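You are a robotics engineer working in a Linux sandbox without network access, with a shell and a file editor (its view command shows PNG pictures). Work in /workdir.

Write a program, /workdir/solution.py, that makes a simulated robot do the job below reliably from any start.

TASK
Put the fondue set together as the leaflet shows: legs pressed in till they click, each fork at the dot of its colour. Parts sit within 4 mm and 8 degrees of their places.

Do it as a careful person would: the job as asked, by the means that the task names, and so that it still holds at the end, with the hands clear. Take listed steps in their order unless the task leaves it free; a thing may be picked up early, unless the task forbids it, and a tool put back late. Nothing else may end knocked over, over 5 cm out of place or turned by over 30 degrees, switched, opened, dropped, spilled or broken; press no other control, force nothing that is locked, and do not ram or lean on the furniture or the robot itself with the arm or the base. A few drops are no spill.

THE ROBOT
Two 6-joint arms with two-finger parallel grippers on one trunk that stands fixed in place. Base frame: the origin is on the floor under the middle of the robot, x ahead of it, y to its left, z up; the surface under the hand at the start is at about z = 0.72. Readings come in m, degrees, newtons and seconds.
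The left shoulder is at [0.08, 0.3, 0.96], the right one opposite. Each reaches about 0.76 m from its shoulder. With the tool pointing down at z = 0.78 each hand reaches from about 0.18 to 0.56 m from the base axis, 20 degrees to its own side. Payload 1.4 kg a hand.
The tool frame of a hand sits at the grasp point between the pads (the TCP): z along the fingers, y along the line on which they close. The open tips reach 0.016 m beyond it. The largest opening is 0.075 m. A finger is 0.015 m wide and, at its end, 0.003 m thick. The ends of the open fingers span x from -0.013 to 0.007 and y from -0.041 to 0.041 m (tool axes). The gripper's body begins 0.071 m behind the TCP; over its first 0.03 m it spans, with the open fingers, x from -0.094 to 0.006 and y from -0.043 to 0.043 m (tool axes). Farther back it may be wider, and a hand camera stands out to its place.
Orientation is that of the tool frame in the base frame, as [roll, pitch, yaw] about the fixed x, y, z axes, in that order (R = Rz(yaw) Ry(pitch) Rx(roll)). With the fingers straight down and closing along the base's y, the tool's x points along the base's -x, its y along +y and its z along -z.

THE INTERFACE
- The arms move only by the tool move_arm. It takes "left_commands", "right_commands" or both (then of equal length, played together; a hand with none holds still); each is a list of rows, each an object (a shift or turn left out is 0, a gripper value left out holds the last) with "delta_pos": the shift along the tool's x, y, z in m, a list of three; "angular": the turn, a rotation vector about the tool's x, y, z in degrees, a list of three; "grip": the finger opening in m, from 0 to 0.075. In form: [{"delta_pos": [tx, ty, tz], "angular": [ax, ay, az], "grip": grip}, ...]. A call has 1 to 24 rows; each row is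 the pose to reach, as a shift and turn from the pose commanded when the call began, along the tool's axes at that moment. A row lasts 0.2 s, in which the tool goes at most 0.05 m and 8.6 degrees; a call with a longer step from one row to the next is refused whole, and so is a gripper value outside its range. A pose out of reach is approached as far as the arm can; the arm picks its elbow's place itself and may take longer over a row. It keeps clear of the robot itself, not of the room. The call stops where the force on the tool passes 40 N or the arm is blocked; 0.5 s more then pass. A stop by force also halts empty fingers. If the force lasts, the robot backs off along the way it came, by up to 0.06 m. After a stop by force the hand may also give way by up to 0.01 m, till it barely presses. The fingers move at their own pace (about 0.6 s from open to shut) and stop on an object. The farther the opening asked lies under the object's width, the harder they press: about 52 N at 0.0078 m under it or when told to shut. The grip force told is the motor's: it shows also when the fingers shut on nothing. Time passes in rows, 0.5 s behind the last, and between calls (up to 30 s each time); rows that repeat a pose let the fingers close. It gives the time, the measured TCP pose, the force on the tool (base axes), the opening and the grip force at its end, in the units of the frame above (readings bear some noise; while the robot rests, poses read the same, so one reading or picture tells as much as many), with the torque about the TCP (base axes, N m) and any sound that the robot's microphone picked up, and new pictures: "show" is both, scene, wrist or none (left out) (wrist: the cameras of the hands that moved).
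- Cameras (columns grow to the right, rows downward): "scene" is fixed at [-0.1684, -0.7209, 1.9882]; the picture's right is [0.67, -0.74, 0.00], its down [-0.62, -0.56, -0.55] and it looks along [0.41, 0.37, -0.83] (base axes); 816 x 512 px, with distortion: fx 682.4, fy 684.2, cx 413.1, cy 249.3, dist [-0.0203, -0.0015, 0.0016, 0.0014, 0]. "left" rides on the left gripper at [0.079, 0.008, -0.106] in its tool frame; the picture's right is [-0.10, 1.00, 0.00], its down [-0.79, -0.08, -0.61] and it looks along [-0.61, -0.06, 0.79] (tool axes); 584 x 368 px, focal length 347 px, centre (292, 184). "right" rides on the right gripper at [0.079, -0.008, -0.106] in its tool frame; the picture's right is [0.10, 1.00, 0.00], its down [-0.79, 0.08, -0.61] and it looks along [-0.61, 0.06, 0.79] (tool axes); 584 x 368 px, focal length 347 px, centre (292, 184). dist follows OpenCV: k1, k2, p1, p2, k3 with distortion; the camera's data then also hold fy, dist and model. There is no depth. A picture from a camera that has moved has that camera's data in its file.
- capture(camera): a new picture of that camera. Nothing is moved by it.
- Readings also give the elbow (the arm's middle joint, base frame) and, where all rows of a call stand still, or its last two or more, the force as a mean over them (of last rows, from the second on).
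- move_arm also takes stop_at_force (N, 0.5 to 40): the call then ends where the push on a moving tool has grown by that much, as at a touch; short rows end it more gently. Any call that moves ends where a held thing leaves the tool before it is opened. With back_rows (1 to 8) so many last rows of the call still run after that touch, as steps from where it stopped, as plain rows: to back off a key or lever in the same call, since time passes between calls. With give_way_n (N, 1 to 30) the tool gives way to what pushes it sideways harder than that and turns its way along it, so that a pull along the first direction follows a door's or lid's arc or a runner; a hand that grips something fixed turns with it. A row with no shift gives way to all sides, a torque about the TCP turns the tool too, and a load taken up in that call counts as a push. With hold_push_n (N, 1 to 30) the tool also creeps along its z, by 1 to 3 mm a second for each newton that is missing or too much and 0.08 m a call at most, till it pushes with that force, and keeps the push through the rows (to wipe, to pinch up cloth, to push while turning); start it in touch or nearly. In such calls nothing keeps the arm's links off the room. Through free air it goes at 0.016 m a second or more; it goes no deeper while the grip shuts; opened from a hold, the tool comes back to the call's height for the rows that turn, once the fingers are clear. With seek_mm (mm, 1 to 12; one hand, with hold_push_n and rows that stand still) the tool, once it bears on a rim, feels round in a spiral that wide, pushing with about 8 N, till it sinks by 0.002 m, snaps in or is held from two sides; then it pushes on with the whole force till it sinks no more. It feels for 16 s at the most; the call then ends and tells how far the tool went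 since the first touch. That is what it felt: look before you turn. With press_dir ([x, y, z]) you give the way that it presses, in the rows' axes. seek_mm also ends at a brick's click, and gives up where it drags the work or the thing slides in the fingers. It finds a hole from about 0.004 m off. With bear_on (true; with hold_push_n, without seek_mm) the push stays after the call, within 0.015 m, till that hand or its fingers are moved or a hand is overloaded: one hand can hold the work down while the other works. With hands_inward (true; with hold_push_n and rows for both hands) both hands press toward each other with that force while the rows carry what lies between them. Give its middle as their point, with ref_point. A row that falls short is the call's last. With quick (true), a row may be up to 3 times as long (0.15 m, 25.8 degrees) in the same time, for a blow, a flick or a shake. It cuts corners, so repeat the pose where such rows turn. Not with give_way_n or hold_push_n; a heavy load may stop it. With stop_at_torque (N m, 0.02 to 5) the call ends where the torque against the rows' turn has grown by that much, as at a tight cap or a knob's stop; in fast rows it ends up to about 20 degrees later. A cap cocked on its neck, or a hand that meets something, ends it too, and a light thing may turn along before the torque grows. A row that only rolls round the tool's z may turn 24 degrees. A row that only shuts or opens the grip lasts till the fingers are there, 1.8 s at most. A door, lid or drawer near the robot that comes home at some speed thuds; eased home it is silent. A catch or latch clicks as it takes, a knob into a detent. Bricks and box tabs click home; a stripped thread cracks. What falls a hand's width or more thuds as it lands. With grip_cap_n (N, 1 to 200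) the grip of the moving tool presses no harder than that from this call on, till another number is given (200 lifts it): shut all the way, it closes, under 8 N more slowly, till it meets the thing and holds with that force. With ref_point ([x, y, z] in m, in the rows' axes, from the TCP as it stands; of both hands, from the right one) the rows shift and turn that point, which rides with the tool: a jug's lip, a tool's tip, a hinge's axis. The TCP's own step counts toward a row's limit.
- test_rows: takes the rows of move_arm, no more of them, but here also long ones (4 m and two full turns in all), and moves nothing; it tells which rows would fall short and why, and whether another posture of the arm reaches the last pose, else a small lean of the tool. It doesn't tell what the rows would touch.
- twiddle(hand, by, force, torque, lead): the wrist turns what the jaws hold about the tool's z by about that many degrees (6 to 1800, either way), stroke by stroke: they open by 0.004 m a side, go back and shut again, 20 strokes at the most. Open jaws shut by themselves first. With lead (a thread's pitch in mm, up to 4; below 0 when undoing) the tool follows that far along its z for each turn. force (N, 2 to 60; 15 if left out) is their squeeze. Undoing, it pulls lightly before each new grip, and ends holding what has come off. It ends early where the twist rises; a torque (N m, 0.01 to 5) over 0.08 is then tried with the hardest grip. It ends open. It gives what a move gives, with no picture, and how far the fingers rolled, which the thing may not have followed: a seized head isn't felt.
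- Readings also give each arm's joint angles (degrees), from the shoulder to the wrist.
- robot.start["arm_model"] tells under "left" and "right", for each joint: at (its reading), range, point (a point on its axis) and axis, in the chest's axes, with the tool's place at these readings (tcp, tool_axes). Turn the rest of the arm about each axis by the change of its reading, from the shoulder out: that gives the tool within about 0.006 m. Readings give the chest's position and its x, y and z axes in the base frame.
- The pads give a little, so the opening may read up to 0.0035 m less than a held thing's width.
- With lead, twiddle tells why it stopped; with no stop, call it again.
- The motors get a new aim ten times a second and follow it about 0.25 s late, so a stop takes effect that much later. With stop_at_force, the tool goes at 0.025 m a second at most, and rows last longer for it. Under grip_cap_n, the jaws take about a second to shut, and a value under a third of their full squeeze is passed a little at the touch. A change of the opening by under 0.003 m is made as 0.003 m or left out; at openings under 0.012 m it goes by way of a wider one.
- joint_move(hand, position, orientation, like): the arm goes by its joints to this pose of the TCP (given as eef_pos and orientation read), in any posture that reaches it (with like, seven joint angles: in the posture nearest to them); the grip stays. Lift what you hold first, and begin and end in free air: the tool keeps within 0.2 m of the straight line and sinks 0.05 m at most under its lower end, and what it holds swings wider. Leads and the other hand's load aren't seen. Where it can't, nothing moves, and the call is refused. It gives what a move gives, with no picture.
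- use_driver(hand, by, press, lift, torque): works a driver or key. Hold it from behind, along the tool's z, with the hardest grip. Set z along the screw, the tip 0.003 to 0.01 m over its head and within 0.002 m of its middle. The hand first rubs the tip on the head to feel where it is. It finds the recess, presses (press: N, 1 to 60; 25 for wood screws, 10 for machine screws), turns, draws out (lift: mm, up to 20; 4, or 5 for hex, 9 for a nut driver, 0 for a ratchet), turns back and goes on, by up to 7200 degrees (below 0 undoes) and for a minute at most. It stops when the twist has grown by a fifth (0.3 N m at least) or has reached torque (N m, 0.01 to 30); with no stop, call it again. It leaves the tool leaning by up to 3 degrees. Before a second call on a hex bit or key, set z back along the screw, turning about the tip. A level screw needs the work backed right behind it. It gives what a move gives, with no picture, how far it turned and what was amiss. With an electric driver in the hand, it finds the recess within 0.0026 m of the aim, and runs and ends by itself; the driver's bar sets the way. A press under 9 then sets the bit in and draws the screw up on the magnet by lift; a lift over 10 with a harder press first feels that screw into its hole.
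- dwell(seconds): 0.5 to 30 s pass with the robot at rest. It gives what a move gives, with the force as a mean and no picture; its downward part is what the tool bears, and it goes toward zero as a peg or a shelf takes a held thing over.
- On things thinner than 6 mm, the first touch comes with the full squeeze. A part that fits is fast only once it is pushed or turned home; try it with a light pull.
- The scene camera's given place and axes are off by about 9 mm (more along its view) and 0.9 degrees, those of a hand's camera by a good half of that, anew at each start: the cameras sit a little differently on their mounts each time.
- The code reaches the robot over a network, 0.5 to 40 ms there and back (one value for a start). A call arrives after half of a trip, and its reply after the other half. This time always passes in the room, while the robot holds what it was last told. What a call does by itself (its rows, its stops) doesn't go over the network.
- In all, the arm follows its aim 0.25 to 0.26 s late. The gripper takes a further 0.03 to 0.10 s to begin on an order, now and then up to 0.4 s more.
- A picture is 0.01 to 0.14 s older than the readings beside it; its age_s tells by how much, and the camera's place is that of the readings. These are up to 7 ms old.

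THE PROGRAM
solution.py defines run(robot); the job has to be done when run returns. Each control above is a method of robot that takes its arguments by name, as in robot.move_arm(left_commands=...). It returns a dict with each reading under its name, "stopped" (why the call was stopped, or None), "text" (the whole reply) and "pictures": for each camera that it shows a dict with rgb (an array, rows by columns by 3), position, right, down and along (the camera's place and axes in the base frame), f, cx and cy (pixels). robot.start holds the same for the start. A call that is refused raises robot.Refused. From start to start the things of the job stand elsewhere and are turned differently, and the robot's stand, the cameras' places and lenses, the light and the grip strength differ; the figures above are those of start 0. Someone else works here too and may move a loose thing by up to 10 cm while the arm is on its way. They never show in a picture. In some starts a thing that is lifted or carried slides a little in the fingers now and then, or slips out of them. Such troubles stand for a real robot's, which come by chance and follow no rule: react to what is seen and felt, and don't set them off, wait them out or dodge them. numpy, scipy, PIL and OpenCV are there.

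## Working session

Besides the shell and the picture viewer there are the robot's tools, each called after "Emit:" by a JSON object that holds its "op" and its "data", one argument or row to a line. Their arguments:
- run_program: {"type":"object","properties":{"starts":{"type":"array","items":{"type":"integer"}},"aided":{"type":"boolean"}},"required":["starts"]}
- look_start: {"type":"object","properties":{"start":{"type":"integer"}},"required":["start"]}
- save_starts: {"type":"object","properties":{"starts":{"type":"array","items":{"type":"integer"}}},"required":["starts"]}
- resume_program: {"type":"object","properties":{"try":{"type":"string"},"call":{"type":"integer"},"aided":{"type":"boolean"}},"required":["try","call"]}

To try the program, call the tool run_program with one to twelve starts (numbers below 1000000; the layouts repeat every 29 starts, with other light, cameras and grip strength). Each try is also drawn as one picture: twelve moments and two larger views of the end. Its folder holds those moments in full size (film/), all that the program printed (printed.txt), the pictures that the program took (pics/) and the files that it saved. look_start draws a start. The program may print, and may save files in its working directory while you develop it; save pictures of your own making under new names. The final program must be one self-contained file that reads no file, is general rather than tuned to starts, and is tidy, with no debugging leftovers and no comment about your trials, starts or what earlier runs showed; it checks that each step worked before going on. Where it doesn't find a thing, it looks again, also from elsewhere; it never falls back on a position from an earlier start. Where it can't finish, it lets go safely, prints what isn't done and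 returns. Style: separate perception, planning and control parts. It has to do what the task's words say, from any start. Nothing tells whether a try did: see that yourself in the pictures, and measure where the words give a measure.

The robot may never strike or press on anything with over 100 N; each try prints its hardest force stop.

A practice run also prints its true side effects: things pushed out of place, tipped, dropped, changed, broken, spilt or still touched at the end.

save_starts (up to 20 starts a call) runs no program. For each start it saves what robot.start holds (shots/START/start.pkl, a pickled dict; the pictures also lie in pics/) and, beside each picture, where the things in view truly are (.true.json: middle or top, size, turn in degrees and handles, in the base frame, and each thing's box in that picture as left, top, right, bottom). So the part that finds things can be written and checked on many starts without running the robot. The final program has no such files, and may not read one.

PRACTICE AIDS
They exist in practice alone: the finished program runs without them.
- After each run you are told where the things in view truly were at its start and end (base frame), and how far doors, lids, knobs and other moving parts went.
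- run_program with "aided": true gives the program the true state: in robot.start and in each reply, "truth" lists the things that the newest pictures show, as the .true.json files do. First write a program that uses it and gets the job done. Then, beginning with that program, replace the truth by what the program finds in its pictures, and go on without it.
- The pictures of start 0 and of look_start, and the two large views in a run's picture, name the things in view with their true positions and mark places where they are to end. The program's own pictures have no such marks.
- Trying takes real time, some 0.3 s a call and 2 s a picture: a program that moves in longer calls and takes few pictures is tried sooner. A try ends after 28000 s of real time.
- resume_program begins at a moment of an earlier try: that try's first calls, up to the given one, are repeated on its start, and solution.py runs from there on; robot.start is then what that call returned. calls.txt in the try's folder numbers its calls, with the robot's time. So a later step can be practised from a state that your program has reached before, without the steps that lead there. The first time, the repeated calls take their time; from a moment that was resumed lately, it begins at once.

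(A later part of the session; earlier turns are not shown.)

```bash
cd /workdir; cat src/c_models.py src/d_edges.py src/e_perception.py
```

```text
from b_arm import *

# =============================================================================
# The fondue set: the shapes of its parts, how they may be gripped, where they belong
# =============================================================================

TABLE, MAT = 0.720, 0.729                 # heights of the table and of the mat that the parts come on
BOARD, RAIL, RACK = 17.6, 140.0, 121.5    # mm: tops of the base's board, of its rail and of the fork rack
CENTRE = (-17.5, 0.0)                     # mm in the base's frame, whose x points at the rail
SOCKETS = [tuple(CENTRE + 68.2 * heading(a)[:2]) for a in (0, 120, 240)]
CUP_RINGS = [(x, y) for y in (-113.4, 113.4) for x in (-19.5, -104.9)]
PITCH = [36.1 * (k - 2.5) for k in range(6)]
HOLES, DOTS = [(123.7, y) for y in PITCH], [(112.3, y) for y in PITCH]
LEG_SHOULDER, FORK_TIP, FORK_TOP = 84.7, -114.5, 83.0
HANDLE_BEARING = 155.0                    # the pot's handle in the leaflet's view from above


def base_shape():
    shape, x, y = Shape(), 142.6, 147.5
    for s, z in product((1, -1), (0, BOARD)):
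        shape.line((s * x, 20 - y, z), (s * x, y - 20, z)).line((20 - x, s * y, z), (x - 20, s * y, z))
    shape.box((-x, x), (-y, y), (0, BOARD), edges=False)
    shape.tube((BOARD, BOARD + 5.3), 30.8, 27.5, CENTRE, edges="TtBb")
    for at in CUP_RINGS:
        shape.tube((BOARD, BOARD + 4.2), 26.8, 23.65, at, edges="TtBb")
    for at in SOCKETS:
        shape.tube((BOARD, BOARD + 15.2), 10.6, 6.5, at)
    shape.box((106.5, 134.7), (-125.6, 125.6), (128.5, RAIL))
    for side in ((111.8, 123.3), (-123.3, -111.8)):
        shape.box((111.8, 130.1), side, (BOARD, 128.5))
    for hole, dot in zip(HOLES, DOTS):
        shape.circle(RAIL, 4, hole).circle(RAIL + 0.3, 5, dot)
    return shape


def rack_shape():
    shape = Shape().box((-125.2, 125.2), (-13.2, 13.2), (109.5, RACK))
    for side in ((111, 122.6), (-122.6, -111)):
        shape.box(side, (-9.2, 9.2), (0, 109.5))
    return shape


def ring_shape():
    shape = Shape().tube((0, 12.3), 51.6, 45.2, edges="TtBbw")
    for angle in (0, 120, 240):
        frame = pose(rot_z(angle))
        shape.tube((0, 8.5), 8.7, 4.2, (68, 0), frame).box((50.6, 60.5), (-4.8, 4.8), (0, 8.5), frame, edges=False)
        for y in (4.8, -4.8):
            shape.line((52, y, 8.5), (59, y, 8.5), frame=frame)
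    return shape


def pot_shape():
    handle = pose(rot_y(90), (0.066, 0, 0.0565))
    return (Shape().tube((17, 76.3), 66.3, 63.6, edges="Ttbw").tube((6, 17), (55, 66.3), edges="")
            .tube((0, 6), 44, edges="").tube((0, 19.3), 5, frame=handle, edges="w")
            .tube((19.3, 82), (7.7, 9.9), frame=handle, edges="TBw"))


def guard_shape():
    return (Shape().tube((0, 3.8), 61, 55, edges="").tube((3.8, 6.4), 68.5, 55, edges="TB")
            .tube((6.4, 9), (68.5, 39.5), (55, 37), edges="").tube((7, 23.1), 39.5, 37.1, edges="Ttbw"))


BASE, RACK_SHAPE = base_shape(), rack_shape()
BASE_BULK = base_shape().box((111.8, 130.1), (-112, 112), (BOARD, 128.5), edges=False)   # no reaching under the rail
HOLDER = Shape().tube((0, 19), 11.9, 6.75)
MAT_SHAPE = Shape().box((-150, 225), (-22, 950), (-9, 0), edges=False)       # in the rack's frame


@dataclass
class Grip:
    """A way to hold a part: the tool's pose in the part's frame, and the width between the pads."""
    tool: np.ndarray
    width: float
    cost: float


def pinch(point, azimuth, tilt, level, short=0.0):
    """The tool's pose when the fingers' lowest corner is level with a point (mm) of the part.

    The upright line through that point crosses the middle of the pads so many mm higher up, or
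    lies beyond their middle by short.
    """
    R = attitude(0, tilt)
    u, _, v = R @ np.insert(FINGER_PROFILE, 1, 0, axis=1).T
    share = (v.min() + level - v) / (np.roll(v, -1) - v + 1e-9)
    crossings = (u + share * (np.roll(u, -1) - u))[(share >= 0) & (share < 1)]
    middle = max(crossings.mean(), crossings.max() - 12)
    return pose(rot_z(azimuth) @ R, (np.array(point) - rot_z(azimuth) @ (middle + short, 0, v.min())) * MM)


def grips_across(width, heights, level, tilts, lean_cost, shorts=(0,)):
    """Grips across a round part; heights maps each height of the fingertips to its cost."""
    return [Grip(pinch((0, 0, z), 0, tilt, level(z), short), width * MM,
                 cost + lean_cost * ((tilt - 10) / 30) ** 2 + 0.25 * short)
            for z, cost in heights.items() for tilt in tilts for short in shorts if not short or tilt >= 40]


def grips_on_wall(radius, width, z, level, angles, tilts, lean_cost):
    """Grips with one finger inside a round wall and one outside."""
    return [Grip(pinch(radius * heading(angle) + UP * z, angle + way, tilt, level), width * MM,
                 lean_cost * ((tilt - 10) / 30) ** 2)
            for angle in angles for way in (90, -90) for tilt in tilts]


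@dataclass
class Kind:
    """A kind of part."""
    name: str
    shape: Shape
    grips: list
    turns: np.ndarray     # the turns about its axis that leave it looking the same
    depth: float          # how far it goes down into its place
    play: float           # how far off it may be and still go in


ROUND = np.arange(0, 360, 10.0)
TILTS = (-50, -40, -30, -20, -10, 0, 10, 20, 30, 40, 45, 50, 54, 57, 60)
LEANS = (-10, 5, 20, 35, 45)
KINDS = {kind.name: kind for kind in (
    Kind("burner", Shape().tube((0, 30), 25.9, 22.3).tube((0, 5), 22.3, edges="T"),
         grips_across(51.8, {10: 0, 17: 0.4}, lambda z: 8, TILTS, 0.5, (0, 8, 15)), ROUND, 5.3 * MM, 1.6 * MM),
    Kind("tin", Shape().tube((0, 35.2), 21.35, edges="TBw").circle(35.4, 18.9),
         grips_across(42.7, {26.5: 0, 23: 0.8}, lambda z: 5, TILTS, 0.8), ROUND, 25 * MM, 1.0 * MM),
    Kind("cover", Shape().tube((0, 24.7), 29.5, 26.5, edges="TBw").tube((23.7, 26.7), 28.5, 11.55, edges="Ttb"),
         grips_across(59, {6: 0, 13: 0.4}, lambda z: 8, TILTS, 0.8, (0, 8)), ROUND, 18 * MM, 1.0 * MM),
    Kind("snuffer", Shape().tube((0, 4.5), 10, edges="").tube((4.5, 7.3), 19.6, edges="TBw")
         .tube((7.3, 26), 7.3, edges="TBw"),
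         grips_across(14.6, {11: 0, 15: 0.5}, lambda z: 7, TILTS, 0.5), ROUND, 4.5 * MM, 1.5 * MM),
    Kind("leg", Shape().tube((0, LEG_SHOULDER), 5.7, edges="TBw").tube((LEG_SHOULDER, 96.3), 2.95, edges="Tw"),
         grips_across(11.4, {45: 0, 57: 0.1, 68: 0.4}, lambda z: 10, TILTS, 0.3), ROUND, 15.2 * MM, 0.8 * MM),
    Kind("cup", Shape().tube((0, 34.4), (20.5, 26.8), (17.4, 24)).tube((0, 4.6), 17.9, edges="T"),
         grips_across(53, {19: 0, 24: 0.5}, lambda z: 34 - z, TILTS, 0.3, (0, 8, 15, 21)), ROUND, 4.2 * MM, 3 * MM),
    Kind("fork", Shape().tube((0, FORK_TOP - 1.5), (6.6, 6.9), edges="TBw").circle(65.2, 6.9)
         .tube((FORK_TIP + 20, 0), 1.5, edges="w").tube((FORK_TIP, FORK_TIP + 20), 2.5, edges=""),
         grips_across(13.6, {18: 0.1, 33: 0, 48: 0.2}, lambda z: 10, (20, 30, 40, 50, 55, 60, 65, 70), 0.1),
         ROUND, -FORK_TIP * MM, 1.2 * MM),
    Kind("ring", ring_shape(), grips_on_wall(48.4, 6.4, 2.5, 9.8, (35, 48, 60, 72, 85), LEANS, 0.6),
         np.array([0, 120, 240.0]), 11.6 * MM, 1.2 * MM),
    Kind("pot", pot_shape(), grips_on_wall(65, 2.7, 53, 23, range(40, 321, 20), LEANS, 0.6),
         np.array([0.0]), 6 * MM, 1.2 * MM),
    Kind("guard", guard_shape(), grips_on_wall(38.3, 2.4, 12, 11, (0,), LEANS, 0.6), ROUND, 3.8 * MM, 1.5 * MM))}


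class Part(Body):
    """One part of the set."""

    def __init__(self, kind, T):
        super().__init__(kind.shape, T, kind.name)
        self.kind = kind
        self.colour = None        # of a fork's cap
        self.seated = False       # whether it is in its place
        self.stuck = 0.0          # how far it has to be drawn along its axis to come free


def on_base(base, at, z, angle=0.0):
    """The pose of something that stands at this point (mm) of the base."""
    return base.pose @ pose(rot_z(angle), np.r_[at, z] * MM)


class Scene:
    """What is known of the things on the table."""

    def __init__(self):
        self.base = self.rack = None
        self.holders, self.parts = [], []

    def named(self, name):
        return [part for part in self.parts if part.name == name]

    def things(self, *without):
        """The bodies that a camera can see."""
        return [body for body in (self.base, self.rack, *self.holders, *self.parts) if body and body not in without]

    def obstacles(self, *without):
        """The bodies that a hand has to keep clear of."""
        bodies = [Body(BASE_BULK, body.pose, body.name) if body is self.base else body for body in self.things(*without)]
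        return bodies + ([Body(MAT_SHAPE, self.rack.pose, "mat")] if self.rack else [])
from a_geometry import *

# =============================================================================
# Perception: fitting shapes to the edges in pictures
# =============================================================================

EDGE_STRENGTH = 0.045     # relative brightness change per pixel at which an edge counts half
DIRECTIONS = 12


class View(Body):
    """One picture, with the camera's pose and the bodies that may block its sight."""

    def __init__(self, picture, T, screens=()):
        super().__init__(None, T, "camera")
        self.rgb = np.ascontiguousarray(picture["rgb"])
        self.f = picture["f"]
        self.centre = np.array([picture["cx"], picture["cy"]]) - 0.5
        self.size = np.array(self.rgb.shape[1::-1])
        self.screens = list(screens)      # (shape, pose in the camera's frame, margin)
        self._slopes = self._energy = None

    def shrunk(self, factor):
        """This view at a lower resolution, in which a rougher guess still meets the edges."""
        rgb = cv2.resize(self.rgb, None, fx=1 / factor, fy=1 / factor, interpolation=cv2.INTER_AREA)
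        cx, cy = (self.centre + 0.5) / factor
        return View({"rgb": rgb, "f": self.f / factor, "cx": cx, "cy": cy}, self.pose, self.screens)

    def forget(self):
        self._slopes = self._energy = None

    @property
    def slopes(self):
        """Relative gradients along x and y of the brightness and of two colour contrasts."""
        if self._slopes is None:
            image = cv2.GaussianBlur(self.rgb.astype(np.float32), (0, 0), 0.7)
            level = cv2.GaussianBlur(image, (0, 0), 3) + 14
            mix = np.array([[1 / 3, 1 / 3, 1 / 3], [0.8, 0, -0.8], [-0.75, 1.5, -0.75]], np.float32)
            self._slopes = [cv2.transform(cv2.Sobel(image, -1, *order) / (8 * level), mix)
                            for order in ((1, 0), (0, 1))]
        return self._slopes

    @property
    def energy(self):
        """One map for each edge direction: high near such an edge, about zero in clutter."""
        if self._energy is None:
            gx, gy = self.slopes
            xx, xy, yy = (gx * gx).sum(2), (gx * gy).sum(2), (gy * gy).sum(2)
            total = xx + yy + 1e-12
            strength = total / (total + EDGE_STRENGTH ** 2)
            maps = []
            for angle in np.pi * np.arange(DIRECTIONS) / DIRECTIONS:
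                c, s = np.float32(np.cos(angle)), np.float32(np.sin(angle))
                part = ((c * c * xx + 2 * c * s * xy + s * s * yy) / total) ** 2
                maps.append(cv2.GaussianBlur(part * part * strength, (0, 0), 1.3))
            maps = np.array(maps)
            self._energy = np.pad(np.round(120 * (maps - maps.mean(0))).astype(np.int8), ((0, 0), (1, 1), (1, 1)))
        return self._energy

    def project(self, points):
        """Pixels and depths of points in the world."""
        p = (np.asarray(points) - self.pose[:3, 3]) @ self.pose[:3, :3]
        depth = np.maximum(p[..., 2], 1e-3)
        return self.centre + self.f * p[..., :2] / depth[..., None], depth

    def inside(self, pixels, border=3):
        return np.all((pixels > border) & (pixels < self.size - 1 - border), axis=-1)

    def sees(self, points, bodies=()):
        """Which world points are in the picture, and hidden neither by a hand nor by the bodies."""
        pixels, depth = self.project(points)
        seen = self.inside(pixels) & (depth > 0.02)
        blockers = [(shape, self.pose @ T, margin) for shape, T, margin in self.screens]
        for shape, T, margin in blockers + [(b.shape, b.pose, -0.3 * MM) for b in bodies]:
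            if seen.any():
                back = inverse(T)
                seen[seen] = ~shape.hides(apply(back, self.pose[:3, 3]), apply(back, points[seen]), margin)
        return seen

    def colours(self, points):
        pixels = self.project(points)[0].astype(np.float32)
        return sample(self.rgb, pixels[None])[0].astype(float)


def sample(image, pixels):
    return cv2.remap(image, pixels.astype(np.float32), None, cv2.INTER_LINEAR, borderMode=cv2.BORDER_REPLICATE)


class Trace:
    """The edge points of one body that one view should show."""

    def __init__(self, view, body, others=(), keep=None):
        self.view, self.body = view, body
        points, tangents, spacing = body.shape.outline(apply(inverse(body.pose), view.pose[:3, 3]))
        seen = np.ones(len(points), bool) if keep is None else keep(points)
        seen[seen] = view.sees(apply(body.pose, points[seen]), [body, *(b for b in others if b is not body)])
        self.points, self.tangents, self.spacing = points[seen], tangents[seen], spacing[seen]

    def __len__(self):
        return len(self.points)

    def project(self):
        """Pixels, normals in the picture, and each point's share of the edge (1 for 3 pixels)."""
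        world = apply(self.body.pose, self.points)
        pixels = self.view.project(world)[0]
        along = self.view.project(world + self.tangents @ self.body.pose[:3, :3].T * 1e-4)[0] - pixels
        share = np.minimum(norm(along, axis=1) * self.spacing / 3e-4, 1.5)
        along = unit(along)
        return pixels, np.c_[-along[:, 1], along[:, 0]], share * self.view.inside(pixels)

    def match(self, reach):
        """For each point: how far off along its normal an edge lies, and how well that is supported."""
        pixels, normals, share = self.project()
        stride = 0.5 if reach < 2.5 else 1.0
        steps = np.arange(-np.ceil(2.5 * reach + 1), np.ceil(2.5 * reach + 1) + 0.1, stride)
        line = pixels[:, None] + steps[:, None] * normals[:, None]
        across, change = np.c_[normals[:, 1], -normals[:, 0]][:, None], 0
        gx, gy = self.view.slopes
        for k in (-1.2, 0, 1.2):
            at = line + k * across
            change = change + sample(gx, at) * normals[:, None, :1] + sample(gy, at) * normals[:, None, 1:]
        size = norm(change, axis=2) / 3
        before, here, after = size[:, :-2], size[:, 1:-1], size[:, 2:]
        bend = np.minimum(before - 2 * here + after, -1e-9)
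        offsets = steps[1:-1] + stride * np.clip(0.5 * (before - after) / bend, -1, 1)
        strength = (here > before) * (here >= after) * here ** 2 / (here ** 2 + EDGE_STRENGTH ** 2)
        belief = strength * np.exp(-0.5 * (offsets / reach) ** 2)
        odds = belief ** 2
        offset = (odds * offsets).sum(1) / (odds.sum(1) + 1e-12)
        return offset, belief.max(1), normals, share

    def support(self, reach=1.0):
        """How much of the expected edge is there (0 to 1), and how long the expected edge is."""
        if not len(self):
            return 0.0, 0.0
        _, belief, _, share = self.match(reach)
        return float(belief @ share / (share.sum() + 1e-9)), float(share.sum())

    def scan(self, shifts, most=120):
        """The edge energy that the body would collect after each of these shifts in the world."""
        _, normals, share = self.project()
        pick = slice(None, None, max(1, len(self) // most))
        bins = np.round(np.arctan2(normals[pick, 1], normals[pick, 0]) / np.pi * DIRECTIONS).astype(int) % DIRECTIONS
        view = self.view
        points = ((apply(self.body.pose, self.points[pick]) - view.pose[:3, 3]) @ view.pose[:3, :3]).astype(np.float32)
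        x, y, z = (points[:, k] + (shifts @ view.pose[:3, k]).astype(np.float32)[:, None] for k in range(3))
        scale = np.float32(view.f) / np.maximum(z, np.float32(0.01))
        u, v = (np.clip(w * scale + np.float32(c + 1.5), 0, n + 1).astype(np.int32)
                for w, c, n in zip((x, y), view.centre, view.size))
        return view.energy[bins, v, u] @ share[pick].astype(np.float32) * (share.sum() / (120 * share[pick].sum() + 1e-9))

    def equations(self, reach):
        """Weighted offsets and how they change with a step of the body and of the camera."""
        offset, belief, normals, share = self.match(reach)
        view, world = self.view, apply(self.body.pose, self.points)
        p = (world - view.pose[:3, 3]) @ view.pose[:3, :3]
        local = np.c_[normals, -(normals * p[:, :2]).sum(1) / p[:, 2]] * (view.f / p[:, 2:])
        g = local @ view.pose[:3, :3].T
        weight = np.sqrt(share * belief) / (0.6 + 0.7 * reach)
        of_body = np.c_[g, np.cross(world - self.body.pose[:3, 3], g)]
        of_camera = -np.c_[g, np.cross(world - view.pose[:3, 3], g)]
        return offset * weight, of_body * weight[:, None], of_camera * weight[:, None]


def spread(shift, angle):
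    """Weights of a prior that allows this shift (mm) and turn (degrees), each one number or three."""
    return np.diag(1 / np.r_[np.broadcast_to(shift, 3) * MM, np.radians(np.broadcast_to(angle, 3))])


def fit(pairs, priors, others=(), reaches=(4, 2.5, 1.5, 1, 1)):
    """Moves the bodies and cameras that have a prior till the edges of (view, body) pairs match.

    priors maps each of them to (expected pose, weights). Returns each one's covariance.
    """
    slot = {body: slice(6 * i, 6 * i + 6) for i, body in enumerate(priors)}
    for n, reach in enumerate(reaches):
        if n in (0, len(reaches) // 2):
            traces = [t for t in (Trace(*pair[:2], others, *pair[2:]) for pair in pairs) if len(t)]
        for _ in range(2):
            H, b = np.zeros((6 * len(slot),) * 2), np.zeros(6 * len(slot))
            for body, (expected, weights) in priors.items():
                H[slot[body], slot[body]] += weights.T @ weights
                b[slot[body]] += weights.T @ weights @ step_between(body.pose, expected)
            for trace in traces:
                offset, *slopes = trace.equations(reach)
                parts = [(slot[k], J) for k, J in zip((trace.body, trace.view), slopes) if k in slot]
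                for i, J in parts:
                    b[i] += J.T @ offset
                    for j, K in parts:
                        H[i, j] += J.T @ K
            step = np.linalg.solve(H, b)
            for body, i in slot.items():
                body.pose = nudged(body.pose, step[i])
    covariance = np.linalg.inv(H)
    return {body: covariance[i, i] for body, i in slot.items()}
from c_models import *
from d_edges import *

# =============================================================================
# Perception: finding the camera's seat, the base and the parts
# =============================================================================


def find_mount(side, picture, gap):
    """Where a hand's camera truly sits, from the outline of the fingers in its picture."""
    view, hand = View(picture, np.eye(4)), Body(finger_outline(gap), inverse(CAMERA_MOUNT[side]))
    expected, shifts = hand.pose, lattice(0.013, (0.0012, 0.001, 0.0012), hand.pose[:3, :3])
    hand.pose = shifted(hand.pose, shifts[Trace(view, hand).scan(shifts).argmax()])
    fit([(view, hand)], {hand: (expected, spread(5, 0.35))}, reaches=(2, 1.5, 1, 1))
    return inverse(hand.pose)


def support(views, body, others=()):
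    """The share of a body's expected edges that the views show, and the length of those edges."""
    found, length = np.array([Trace(view, body, others).support() for view in views]).reshape(-1, 2).T
    return float(found @ length / (length.sum() + 1e-9)), float(length.sum())


def orient(view, base, others=(), rough=False):
    """Finds the camera's pose from the base in its picture. Returns its covariance, or None."""
    expected = view.pose
    if rough:
        best = -np.inf, expected
        for roll in (-6, -4, -2, 0, 2, 4, 6):
            view.pose = expected @ pose(rot_z(roll))
            trace, shifts = Trace(view, base, others), lattice((0.04, 0.04, 0.012), (0.002, 0.002, 0.006), view.pose[:3, :3])
            if len(trace) > 10:
                scores = trace.scan(shifts)
                best = max(best, (scores.max(), shifted(view.pose, -shifts[scores.argmax()])), key=lambda b: b[0])
        view.pose = best[1]
    prior = spread(10, 4) if rough else spread(2.5, 0.6)
    covariance = fit([(view, base)], {view: (expected, prior)}, others, (5, 4, 3, 2, 1.5, 1) if rough else (4, 2.5, 1.5, 1))
    share, length = support([view], base, others)
    if share > 0.5 and length > 60:
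        return covariance[view]
    view.pose = expected
    return None


def guesses(views, shape, centre, reach, yaws, count):
    """The likeliest places of a large upright body near a point, from shrunk views."""
    small, shifts, found = [view.shrunk(3) for view in views], lattice((0.04, 0.04, 0), 0.005), []
    for tile, yaw in product(lattice((*reach, 0), 0.08), yaws):
        body = Body(shape, pose(rot_z(yaw), centre + tile))
        traces = [trace for trace in (Trace(view, body) for view in small) if len(trace) > 20]
        if traces:
            scores = sum(trace.scan(shifts, 200) for trace in traces)
            found.append((scores.max(), shifted(body.pose, shifts[scores.argmax()])))
    best = []
    for _, T in sorted(found, key=lambda f: -f[0]):
        if len(best) < count and all(distance > 0.03 or angle > 12 for distance, angle in (apart(T, B) for B in best)):
            best.append(T)
    return best


def find_base(view):
    """The base, as one picture of a camera that is not yet calibrated shows it, or None."""
    expected, best = view.pose, (0, None)
    for T in guesses([view], BASE, np.array([0.43, -0.06, MAT]), (0.09, 0.17), range(0, 360, 6), 5):
        base = Body(BASE, T, "base")
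        if orient(view, base, rough=True) is not None:
            share, length = support([view], base)
            T = expected @ inverse(view.pose) @ T
            if share > 0.62 and length > 250 and share * length > best[0]:
                best = share * length, Body(BASE, pose(rot_z(yaw_of(T)), (*T[:2, 3], MAT)), "base")
        view.pose = expected
    return best[1]
```

```bash
cd /workdir; cat src/f_planning.py src/g_control.py src/h_eyes.py; cat solution.py
```

```text
from c_models import *

# =============================================================================
# Planning: grips, paths and viewpoints that are in reach and touch nothing
# =============================================================================

SLACK = 2.5               # degrees that every joint keeps from its ends
FAR = 0.03                # clearances beyond this count as equal


def with_radius(points):
    return np.c_[points, np.zeros(len(points))]


class Room:
    """What an arm has to keep clear of."""

    def __init__(self, bodies, floor=TABLE):
        self.bodies, self.floor = [*bodies, TRUNK], floor
        self.backs = [inverse(body.pose) for body in self.bodies]
        corners = np.array([apply(body.pose, list(product(*body.shape.bounds.T))) for body in self.bodies])
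        self.low, self.high = corners.min(1) - FAR, corners.max(1) + FAR

    def gaps(self, balls):
        """How far each ball (x, y, z, radius) is from everything."""
        points, radii = balls[..., :3].reshape(-1, 3), balls[..., 3].ravel()
        gaps = np.minimum(points[:, 2] - radii - self.floor, FAR)
        low, high = points - radii[:, None], points + radii[:, None]
        for k in np.flatnonzero(((self.low < high.max(0)) & (self.high > low.min(0))).all(1)):
            near = np.flatnonzero(((self.low[k] < high) & (self.high[k] > low)).all(1))
            if len(near):
                found = self.bodies[k].shape.distance(apply(self.backs[k], points[near])) - radii[near]
                gaps[near] = np.minimum(gaps[near], found)
        return gaps.reshape(balls.shape[:-1])

    def clearance(self, side, tools, gap, load=None):
        """The least gap of hand, arm and load (points in the tool's frame) at each pose of the tool."""
        local = hand_balls(gap)
        if load is not None:
            local = np.vstack([local, with_radius(load)])
        hand = np.concatenate([apply(tools, local[:, :3]), np.tile(local[:, 3:], (len(tools), 1, 1))], -1)
        return self.gaps(np.concatenate([hand, arm_balls(side, solve(side, tools)[0])], 1)).min(1)


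def posture_cost(q, slack):
    """How much a posture is disliked: near the joints' ends or the full stretch, or with a twisted wrist."""
    return 1.5 * np.exp(-slack / 7) + 0.3 * ((q[..., 4] - 90) / 40) ** 2 + 0.3 * (q[..., 5] / 80) ** 2


def crowding(clearance, wanted):
    return 2 * max(0.0, 1 - clearance / wanted) ** 2


@dataclass
class Stop:
    """A hand at a part, taking it or leaving it."""
    cost: float
    tool: np.ndarray      # the tool's pose with the part at rest
    gap: float            # the opening with which the fingers pass the part
    away: np.ndarray      # the shift of the empty hand to where it is clear of the part
    lift: np.ndarray      # the shift of the full hand to where the part is free


class Station:
    """Finds how one hand can best work at a part that rests at a pose, for each of its grips."""

    def __init__(self, arm, kind, rest, bodies, stuck=0.0, opening=(0.02, 0.011)):
        self.arm, self.kind, self.rest, self.stuck, self.opening = arm, kind, rest, stuck, opening
        self.room, self.crowded = Room(bodies), Room([*bodies, Body(kind.shape, rest)])
        self.tools = (rest @ pose(rot_z(kind.turns))) @ np.array([grip.tool for grip in kind.grips])[:, None]
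        centre = pose(attitude(bearing(rest[:3, 3] - SHOULDER[arm.side]), 30), rest[:3, 3])
        error = step_between(centre, arm.reading_for(centre))
        read = pose(turn(np.degrees(error[3:])) @ self.tools[..., :3, :3], self.tools[..., :3, 3] + error[:3])
        q, slack = solve(arm.side, read)
        self.costs = np.where(slack > SLACK - 2, posture_cost(q, np.maximum(slack, 0)), np.inf)
        self.bounds = self.costs.min(1)
        self.found = {}

    def best(self, index):
        """The cheapest Stop with this grip, or None."""
        if index not in self.found:
            best = None
            for k in np.argsort(self.costs[index]):
                if self.costs[index, k] >= (best.cost if best else np.inf):
                    break
                stop = self.check(self.kind.grips[index], self.tools[index, k], self.costs[index, k])
                if stop and (not best or stop.cost < best.cost):
                    best = stop
            self.found[index] = best
        return self.found[index]

    def check(self, grip, tool, cost):
        side = self.arm.side
        gaps = [min(grip.width + extra, OPEN) for extra in self.opening]
        if self.room.clearance(side, tool[None], gaps[-1])[0] < MM or not self.arm.reaches(tool):
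            return None
        inward = -heading(bearing(tool[:3, 3] - SHOULDER[side]))
        load = apply(inverse(grip.tool), self.kind.shape.skin)
        if self.stuck:
            lifts = [self.rest[:3, 2] * (self.stuck + 0.008)]
        else:
            lifts = [UP * 0.025 + inward * back for back in (0, 0.015, -0.02, 0.035)]
        lift, lift_cost = self.way_out(tool, lifts, lambda tools: min(
            self.room.clearance(side, tools, grip.width).min(), 2 * self.room.gaps(with_radius(apply(tools[-1], load))).min()))
        if lift is None:
            return None
        top = apply(self.rest, self.kind.shape.skin)[:, 2].max() - tool[2, 3] + 0.028
        ways = [unit(way) for way in (UP * 0.4 - tool[:3, 2], UP, -tool[:3, 2], UP + inward)]
        aways = [way * min(top / max(way[2], 0.1), 0.055 if way[2] < 0.95 else top) for way in ways]
        best = None
        for n, gap in enumerate(gaps):
            away, away_cost = self.way_out(tool, aways, lambda tools: min(
                self.room.clearance(side, tools, gap).min(), 3 * self.crowded.clearance(side, tools, gap).min()))
            if away is not None and (not best or cost + lift_cost + away_cost + 0.3 * n < best.cost):
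                best = Stop(cost + lift_cost + away_cost + 0.3 * n, tool, gap, away, lift)
                if away_cost < 0.3:
                    break
        return best

    def way_out(self, tool, shifts, clearance_of):
        """The best of these shifts of the tool, and its cost."""
        best = None, np.inf
        for n, shift in enumerate(shifts):
            if 0.15 * n < best[1] and self.arm.reaches(shifted(tool, shift)):
                clearance = clearance_of(shifted(tool, np.linspace(0, 1, 3 + int(norm(shift) / 0.02))[:, None] * shift))
                if clearance > MM and 0.15 * n + crowding(clearance, 0.006) < best[1]:
                    best = shift, 0.15 * n + crowding(clearance, 0.006)
        return best


@dataclass
class Transfer:
    """One hand takes a part and sets it down elsewhere."""
    cost: float
    side: str
    grip: Grip
    take: Stop
    leave: Stop
    rest: np.ndarray      # where the part is to come to rest


def best_transfer(sources, targets, limit=np.inf):
    """The cheapest Transfer under the limit between Stations, which are given for each hand."""
    options = sorted((source.kind.grips[k].cost + source.bounds[k] + target.bounds[k], n, k)
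                     for n, (source, target) in enumerate(zip(sources, targets))
                     for k in range(len(source.bounds)))
    best = None
    for bound, n, k in options:
        if bound >= (best.cost if best else limit):
            break
        take = sources[n].best(k)
        leave = take and targets[n].best(k)
        if leave:
            grip = sources[n].kind.grips[k]
            cost = grip.cost + take.cost + leave.cost
            if cost < (best.cost if best else limit):
                best = Transfer(cost, sources[n].arm.side, grip, take, leave, targets[n].rest)
    return best


def detours(side, start, goal):
    """Joint angles through which a way from one pose to another might lead."""
    poses = []
    middle = forward(side, (solve(side, start)[0] + solve(side, goal)[0]) / 2)[0]
    for T in (start, goal, middle):
        inward = -heading(bearing(T[:3, 3] - SHOULDER[side]))
        poses += [shifted(T, UP * up + inward * back) for up in (0.025, 0.06, 0.11, 0.17) for back in (0, 0.04, 0.11)]
        poses += [shifted(T, UP * up - inward * 0.05) for up in (0.04, 0.11, 0.17)]
        poses += [shifted(T, -T[:3, 2] * back) for back in (0.04, 0.09)]
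        poses += [pose(attitude(bearing(-inward), 30), SHOULDER[side] - inward * out + UP * 0.07) for out in (0.33, 0.45)]
    q, slack = solve(side, np.array(poses))
    return q[slack > SLACK]


def route(arm, goal, room, gap, load=None, cruise=0.81):
    """The joint angles at the corners of a clear way to a pose of the tool, or None.

    Away from its ends the way keeps the tool above the cruising height.
    """
    side, ends = arm.side, np.array([arm.reading, arm.reading_for(goal)])
    q = np.vstack([solve(side, ends)[0], detours(side, *ends)])
    nodes = forward(side, q)[0]
    errors = np.array([step_between(T, arm.truth_for(T)) for T in nodes])
    at_ends = room.clearance(side, np.array([arm.tool, goal]), gap, load)
    own = Room([], -np.inf)
    own_at_ends = min(own.clearance(side, ends, gap).min() - MM, 0.004)
    lengths = norm(nodes[:, None, :3, 3] - nodes[:, :3, 3], axis=2) + 0.0015 * np.abs(q[:, None] - q).max(2)

    def is_clear(a, b, margin):
        share = np.linspace(0, 1, 3 + int(lengths[a, b] / 0.018))[:, None]
        read = forward(side, q[a] + (q[b] - q[a]) * share)[0]
        error = errors[a] + (errors[b] - errors[a]) * share
        tools = pose(Rotation.from_rotvec(error[:, 3:]).as_matrix() @ read[:, :3, :3], read[:, :3, 3] + error[:, :3])
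        offsets = read[:, None, :3, 3] - ends[:, :3, 3]
        lowest = ends[:, 2, 3] + errors[:2, 2] + 0.6 * norm(offsets[..., :2], axis=2) - 0.008
        needed = np.minimum(at_ends * 0.7, at_ends - MM) + 0.2 * norm(offsets, axis=2) * margin / 0.02
        return ((tools[:, 2, 3] >= np.minimum(lowest.min(1), cruise)).all()
                and (room.clearance(side, tools, gap, load) >= np.minimum(needed.min(1), margin)).all()
                and (own.clearance(side, read, gap) >= own_at_ends).all())

    for margin in (0.02, 0.011, 0.005):
        costs, passed = lengths + 0.05, set()
        for _ in range(250):
            before = dijkstra(costs, indices=1, return_predecessors=True)[1]
            if before[0] < 0:
                break
            way = [0]
            while way[-1] != 1:
                way.append(before[way[-1]])
            for a, b in zip(way, way[1:]):
                if (a, b) not in passed and not is_clear(a, b, margin):
                    costs[a, b] = costs[b, a] = 0
                    break
                passed.add((a, b))
            else:
                return q[way]
    return None


SIGHT = unit(np.array([-0.42, 0, 0.907]))     # the middle of what the fingers leave free, in the tool's axes


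def viewpoints(arm, target, room, distance, direction, lowest=0.0, screens=()):
    """Poses from which the hand's camera sees a point, the nearest to this distance and direction first."""
    side = arm.side
    out = bearing(target - SHOULDER[side])
    swing, tilt, far = np.array(list(product(range(-70, 71, 10), range(-30, 61, 10), (0.85, 1, 1.2, 1.45, 1.8)))).T
    R = attitude(out + swing, tilt)
    cameras = target - R @ SIGHT * (distance * far)[:, None]
    tools = pose(R, cameras - R @ arm.mount[:3, 3])
    q, slack = solve(side, tools)
    costs = posture_cost(q, np.maximum(slack, 0)) + 12 * np.log(far) ** 2 + 12 * (1 - R @ SIGHT @ unit(direction))
    for k in np.argsort(costs):
        if (slack[k] > SLACK + 3 and tools[k, 2, 3] > lowest and room.clearance(side, tools[k:k + 1], OPEN)[0] > 0.02
                and not any(body.shape.hides(*apply(inverse(body.pose), [cameras[k]]), apply(inverse(body.pose), [target]))[0]
                            for body in screens) and arm.reaches(tools[k])):
            yield tools[k]


def looking(azimuth, slant):
    """The direction of a look that slants from straight down toward the azimuth."""
    return heading(azimuth) * np.sin(np.radians(slant)) - UP * np.cos(np.radians(slant))
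from f_planning import *

# =============================================================================
# Control: moving the arms by what their readings tell
# =============================================================================


class Trouble(Exception):
    """A step went wrong; the job looks at how things stand and tries again."""


class Link:
    """The robot and the last thing that it told."""

    def __init__(self, robot):
        self.robot, self.reply = robot, robot.start


class Arm:
    """One arm. Its methods take true poses of the tool and turn them into commands."""

    def __init__(self, link, side):
        self.link, self.side = link, side
        self.calibration = Calibration(side)
        self.bias = np.zeros(6)           # what the last picture showed the calibration to be off by here
        self.command = self.reading
        self.own = Room([], -np.inf)

    def told(self, name):
        return self.link.reply[f"{self.side}_{name}"]

    @property
    def reading(self):
        return pose(Rotation.from_euler("xyz", self.told("orientation"), degrees=True).as_matrix(), self.told("eef_pos"))

    @property
    def tool(self):
        return self.truth_for(self.reading)

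    @property
    def gap(self):
        return self.told("finger_gap")

    @property
    def force(self):
        return np.array(self.told("force"))

    @property
    def mount(self):
        return self.calibration.mount

    def body(self, margin=0.0):
        return arm_body(self.side, self.reading, self.tool, self.gap, margin)

    def truth_for(self, reading):
        return nudged(self.calibration.truth(reading), self.bias)

    def reading_for(self, tool):
        return self.calibration.reading(nudged(tool, -self.bias))

    def reaches(self, tool):
        reading = self.reading_for(tool)
        return solve(self.side, reading)[1] > SLACK and (
            reading[0, 3] > 0.33 or self.own.clearance(self.side, reading[None], 0.05)[0] > 0.002)

    def play(self, commands, grip=None, **options):
        """Sends commanded poses, one a row. Returns why the arm stopped short, or None."""
        for first in range(0, len(commands), 24):
            steps = [inverse(self.command) @ T for T in commands[first:first + 24]]
            rows = [{"delta_pos": step[:3, 3].tolist(), "angular": turn_of(step[:3, :3]).tolist()} for step in steps]
            if grip is not None:
                rows = [dict(row, grip=float(np.clip(grip, 0, OPEN))) for row in rows]
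            reply = self.link.reply = self.link.robot.move_arm(**{f"{self.side}_commands": rows}, **options)
            self.command = self.command @ steps[-1]
            stopped = reply["stopped"] or ("out of reach" if "out of reach" in reply["text"] else None)
            if stopped:
                self.command = self.reading
                return stopped
        return None

    def slide(self, tool, pace=0.012, grip=None, **options):
        """Moves straight to a pose nearby, so many metres a row, allowing for how the tool trails its command."""
        goal = nudged(self.command, step_between(self.reading, self.reading_for(tool)))
        distance, angle = apart(self.command, goal)
        shares = eased(max(distance / pace, angle / 4))
        return self.play([between(self.command, goal, share) for share in shares], grip, **options)

    def settle(self, tool, tolerance=0.7 * MM, lever=(0, 0, 0), tries=5):
        """Corrects the command till a point that rides with the tool is where this pose puts it."""
        for _ in range(tries):
            miss = (apply(tool, lever) - apply(self.tool, lever)) * (1, 1, 0.5)
            if norm(miss) < tolerance and apart(tool, self.tool)[1] < 0.8:
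                return
            if self.slide(between(self.tool, tool, 0.85)):
                return

    def travel(self, corners, pace=0.035):
        """Moves by the joints through these corners."""
        lag = step_between(self.reading, self.command)
        for n, (a, b) in enumerate(zip(corners, corners[1:])):
            path = forward(self.side, np.linspace(a, b, 25))[0]
            rows = max(max(distance / pace, angle / (pace * 190)) for distance, angle in map(apart, path, path[1:])) * 24
            shares = eased(rows)
            path = forward(self.side, a + (b - a) * shares[:, None])[0]
            stopped = self.play([nudged(T, lag * (1 - share) * (n == 0)) for T, share in zip(path, shares)])
            if stopped:
                raise Trouble(f"the {self.side} arm stopped on its way: {stopped}")

    def grip(self, gap, **options):
        return self.play([self.command], gap, **options)


def eased(rows):
    """Shares of a way, one a row, for a move that takes so many rows at full speed and starts and ends gently."""
    count = int(np.ceil(rows + (2.0 if rows > 1 else 0.0 if rows > 0 else 1.0)))
    speeds = np.minimum(np.minimum(np.arange(count), np.arange(count)[::-1]) + 1, 3)
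    return np.cumsum(speeds) / speeds.sum()
from e_perception import *
from g_control import *

# =============================================================================
# Control: going places and looking at things
# =============================================================================

UNSEEN = 0.945            # nothing on the table is as tall as this


class Explorer:
    """Moves the arms round what is known of the table, and keeps that knowledge fresh."""

    def __init__(self, robot):
        self.robot, self.link, self.scene = robot, Link(robot), Scene()
        self.arms = {side: Arm(self.link, side) for side in SIDES}
        self.floor = UNSEEN

    def room(self, arm, *without):
        return Room([*self.scene.obstacles(*without), self.arms[other(arm.side)].body(0.02)], self.floor)

    def go(self, arm, tool, part=None, gap=None):
        """Brings the tool to a pose by a clear way, with a part in the fingers or none."""
        gap = max(arm.gap, gap or 0)
        load = None if part is None else apply(inverse(arm.tool) @ part.pose, part.shape.skin)
        cruise = 0.81 if part is None else 0.775 + arm.tool[2, 3] - apply(part.pose, part.shape.skin)[:, 2].min()
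        corners = route(arm, tool, self.room(arm, part), gap, load, cruise)
        if corners is None:
            raise Trouble(f"no clear way for the {arm.side} arm")
        held = part and inverse(arm.tool) @ part.pose
        try:
            arm.travel(corners, 0.035 if part is None else 0.025)
        finally:
            if norm(np.ptp(forward(arm.side, corners)[0][:, :3, 3], axis=0)) > 0.05:
                arm.bias = np.zeros(6)
            if part:
                part.pose = arm.tool @ held

    def rest(self, arm):
        """Takes an arm up and out to its own side."""
        out = -30 * SIGN[arm.side]
        tool = pose(attitude(out, 20), SHOULDER[arm.side] + heading(out) * 0.3 + UP * 0.07)
        if apart(arm.tool, tool)[0] > 0.03:
            self.go(arm, tool)

    def snap(self, arm, picture=None):
        """A view from a hand's camera, placed by the calibrated readings."""
        picture = picture or self.robot.capture(camera=arm.side)["pictures"][arm.side]
        camera, neighbour = arm.tool @ arm.mount, self.arms[other(arm.side)].body()
        return View(picture, camera, [(hand_solid(arm.gap), inverse(arm.mount), 1.2 * MM),
                                      (neighbour.shape, inverse(camera) @ neighbour.pose, 2 * MM)])

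    def aim(self, arm, target, distance, direction, *without):
        """Points a hand's camera at a spot. Returns whether it could."""
        for tool, _ in zip(viewpoints(arm, target, self.room(arm), distance, direction,
                                      screens=self.scene.things(*without) if without else ()), range(3)):
            try:
                self.go(arm, tool)
                return True
            except Trouble:
                continue
        return False

    def sight_base(self, arm, view, rough):
        """Adds to an arm's calibration from a view of the base."""
        covariance = orient(view, self.scene.base, rough=rough)
        if covariance is not None:
            arm.calibration.note(arm.reading, view.pose, covariance)
            learn([a.calibration for a in self.arms.values()], self.scene.base)

    def calibrate(self):
        """Finds the base, and from views of it the errors of both arms. Returns the views."""
        left, right = self.arms["left"], self.arms["right"]
        for arm in (left, right):
            arm.calibration.mount = find_mount(arm.side, self.robot.start["pictures"][arm.side], arm.gap)
        views = [(arm, arm.reading, self.snap(arm, self.robot.start["pictures"][arm.side])) for arm in (left, right)]
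        view = views[-1][2]
        for y, swing in ((-0.1, 0), (0.0, 20), (-0.2, -20), (0.1, 0), (-0.1, 30), (None, None)):
            self.scene.base = find_base(view)
            if self.scene.base or y is None:
                break
            self.aim(right, np.array([0.43, y, MAT]), 0.42, looking(25 + swing, 35))
            view = self.snap(right)
        if not self.scene.base:
            raise Trouble("the base is not to be seen")
        self.sight_base(right, view, rough=True)
        for arm in (right, left):
            self.rest(self.arms[other(arm.side)])
            wishes = [(0, 0, 0, 35), (20, 0, 40, 45), (20, 0, -40, 45), (60, 0, 0, 65), (-50, 70, -15, 15),
                      (-50, -70, 20, 25), (40, 60, 20, 55), (40, -60, -20, 55), (0, 0, 15, 25), (0, 0, -15, 50)]
            for x, y, swing, slant in wishes:
                target = apply(self.scene.base.pose, np.array([x, y, BOARD]) * MM)
                out = bearing(target - SHOULDER[arm.side])
                if len(arm.calibration.sightings) < 7 and self.aim(arm, target, 0.34, looking(out + swing, slant)):
                    views.append((arm, arm.reading, self.snap(arm)))
                    self.sight_base(arm, views[-1][2], rough=True)
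                    views[-1][2].forget()
            if len(arm.calibration.sightings) < 4:
                raise Trouble(f"the {arm.side} camera does not make out the base")
        for arm, reading, view in views:
            view.pose = arm.truth_for(reading) @ arm.mount
        return [view for _, _, view in views]

    def sweep(self):
        """Views of the whole table from above."""
        views, y0 = [], self.scene.base.place[1]
        spots = {"left": [(0.27, 0.2, 8), (0.29, 0.43, 12), (0.5, 0.42, 30), (0.7, 0.38, 45), (0.7, 0.18, 45), (0.68, 0, 50)],
                 "right": [(0.25, -0.02, 8), (0.25, -0.25, 8), (0.33, -0.48, 20), (0.5, -0.44, 30), (0.66, -0.24, 40),
                           (0.68, -0.02, 42)]}
        for side, targets in spots.items():
            arm = self.arms[side]
            self.rest(self.arms[other(side)])
            for x, y, slant in targets:
                target = np.array([x, y0 + y, MAT])
                if self.aim(arm, target, 0.36, looking(bearing(target - SHOULDER[side]), slant)):
                    views.append(self.snap(arm))
        return views
import os;os.environ['OMP_NUM_THREADS']='1';os.environ['OPENBLAS_NUM_THREADS']='1'
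import sys,pickle,time;sys.path.insert(0,'/workdir/src')
from h_eyes import *
cv2.setNumThreads(1)
def run(robot):
    t=time.time();e=Explorer(robot);V=e.calibrate();print('cal',time.time()-t,time.process_time());V+=e.sweep()
    for v in V: v.forget()
    pickle.dump((V,e.scene.base.pose,{s:a.calibration for s,a in e.arms.items()}),open('survey.pkl','wb'))
    print(len(V),e.scene.base.place,yaw_of(e.scene.base.pose),[len(a.calibration.sightings) for a in e.arms.values()],time.time()-t,time.process_time())
```

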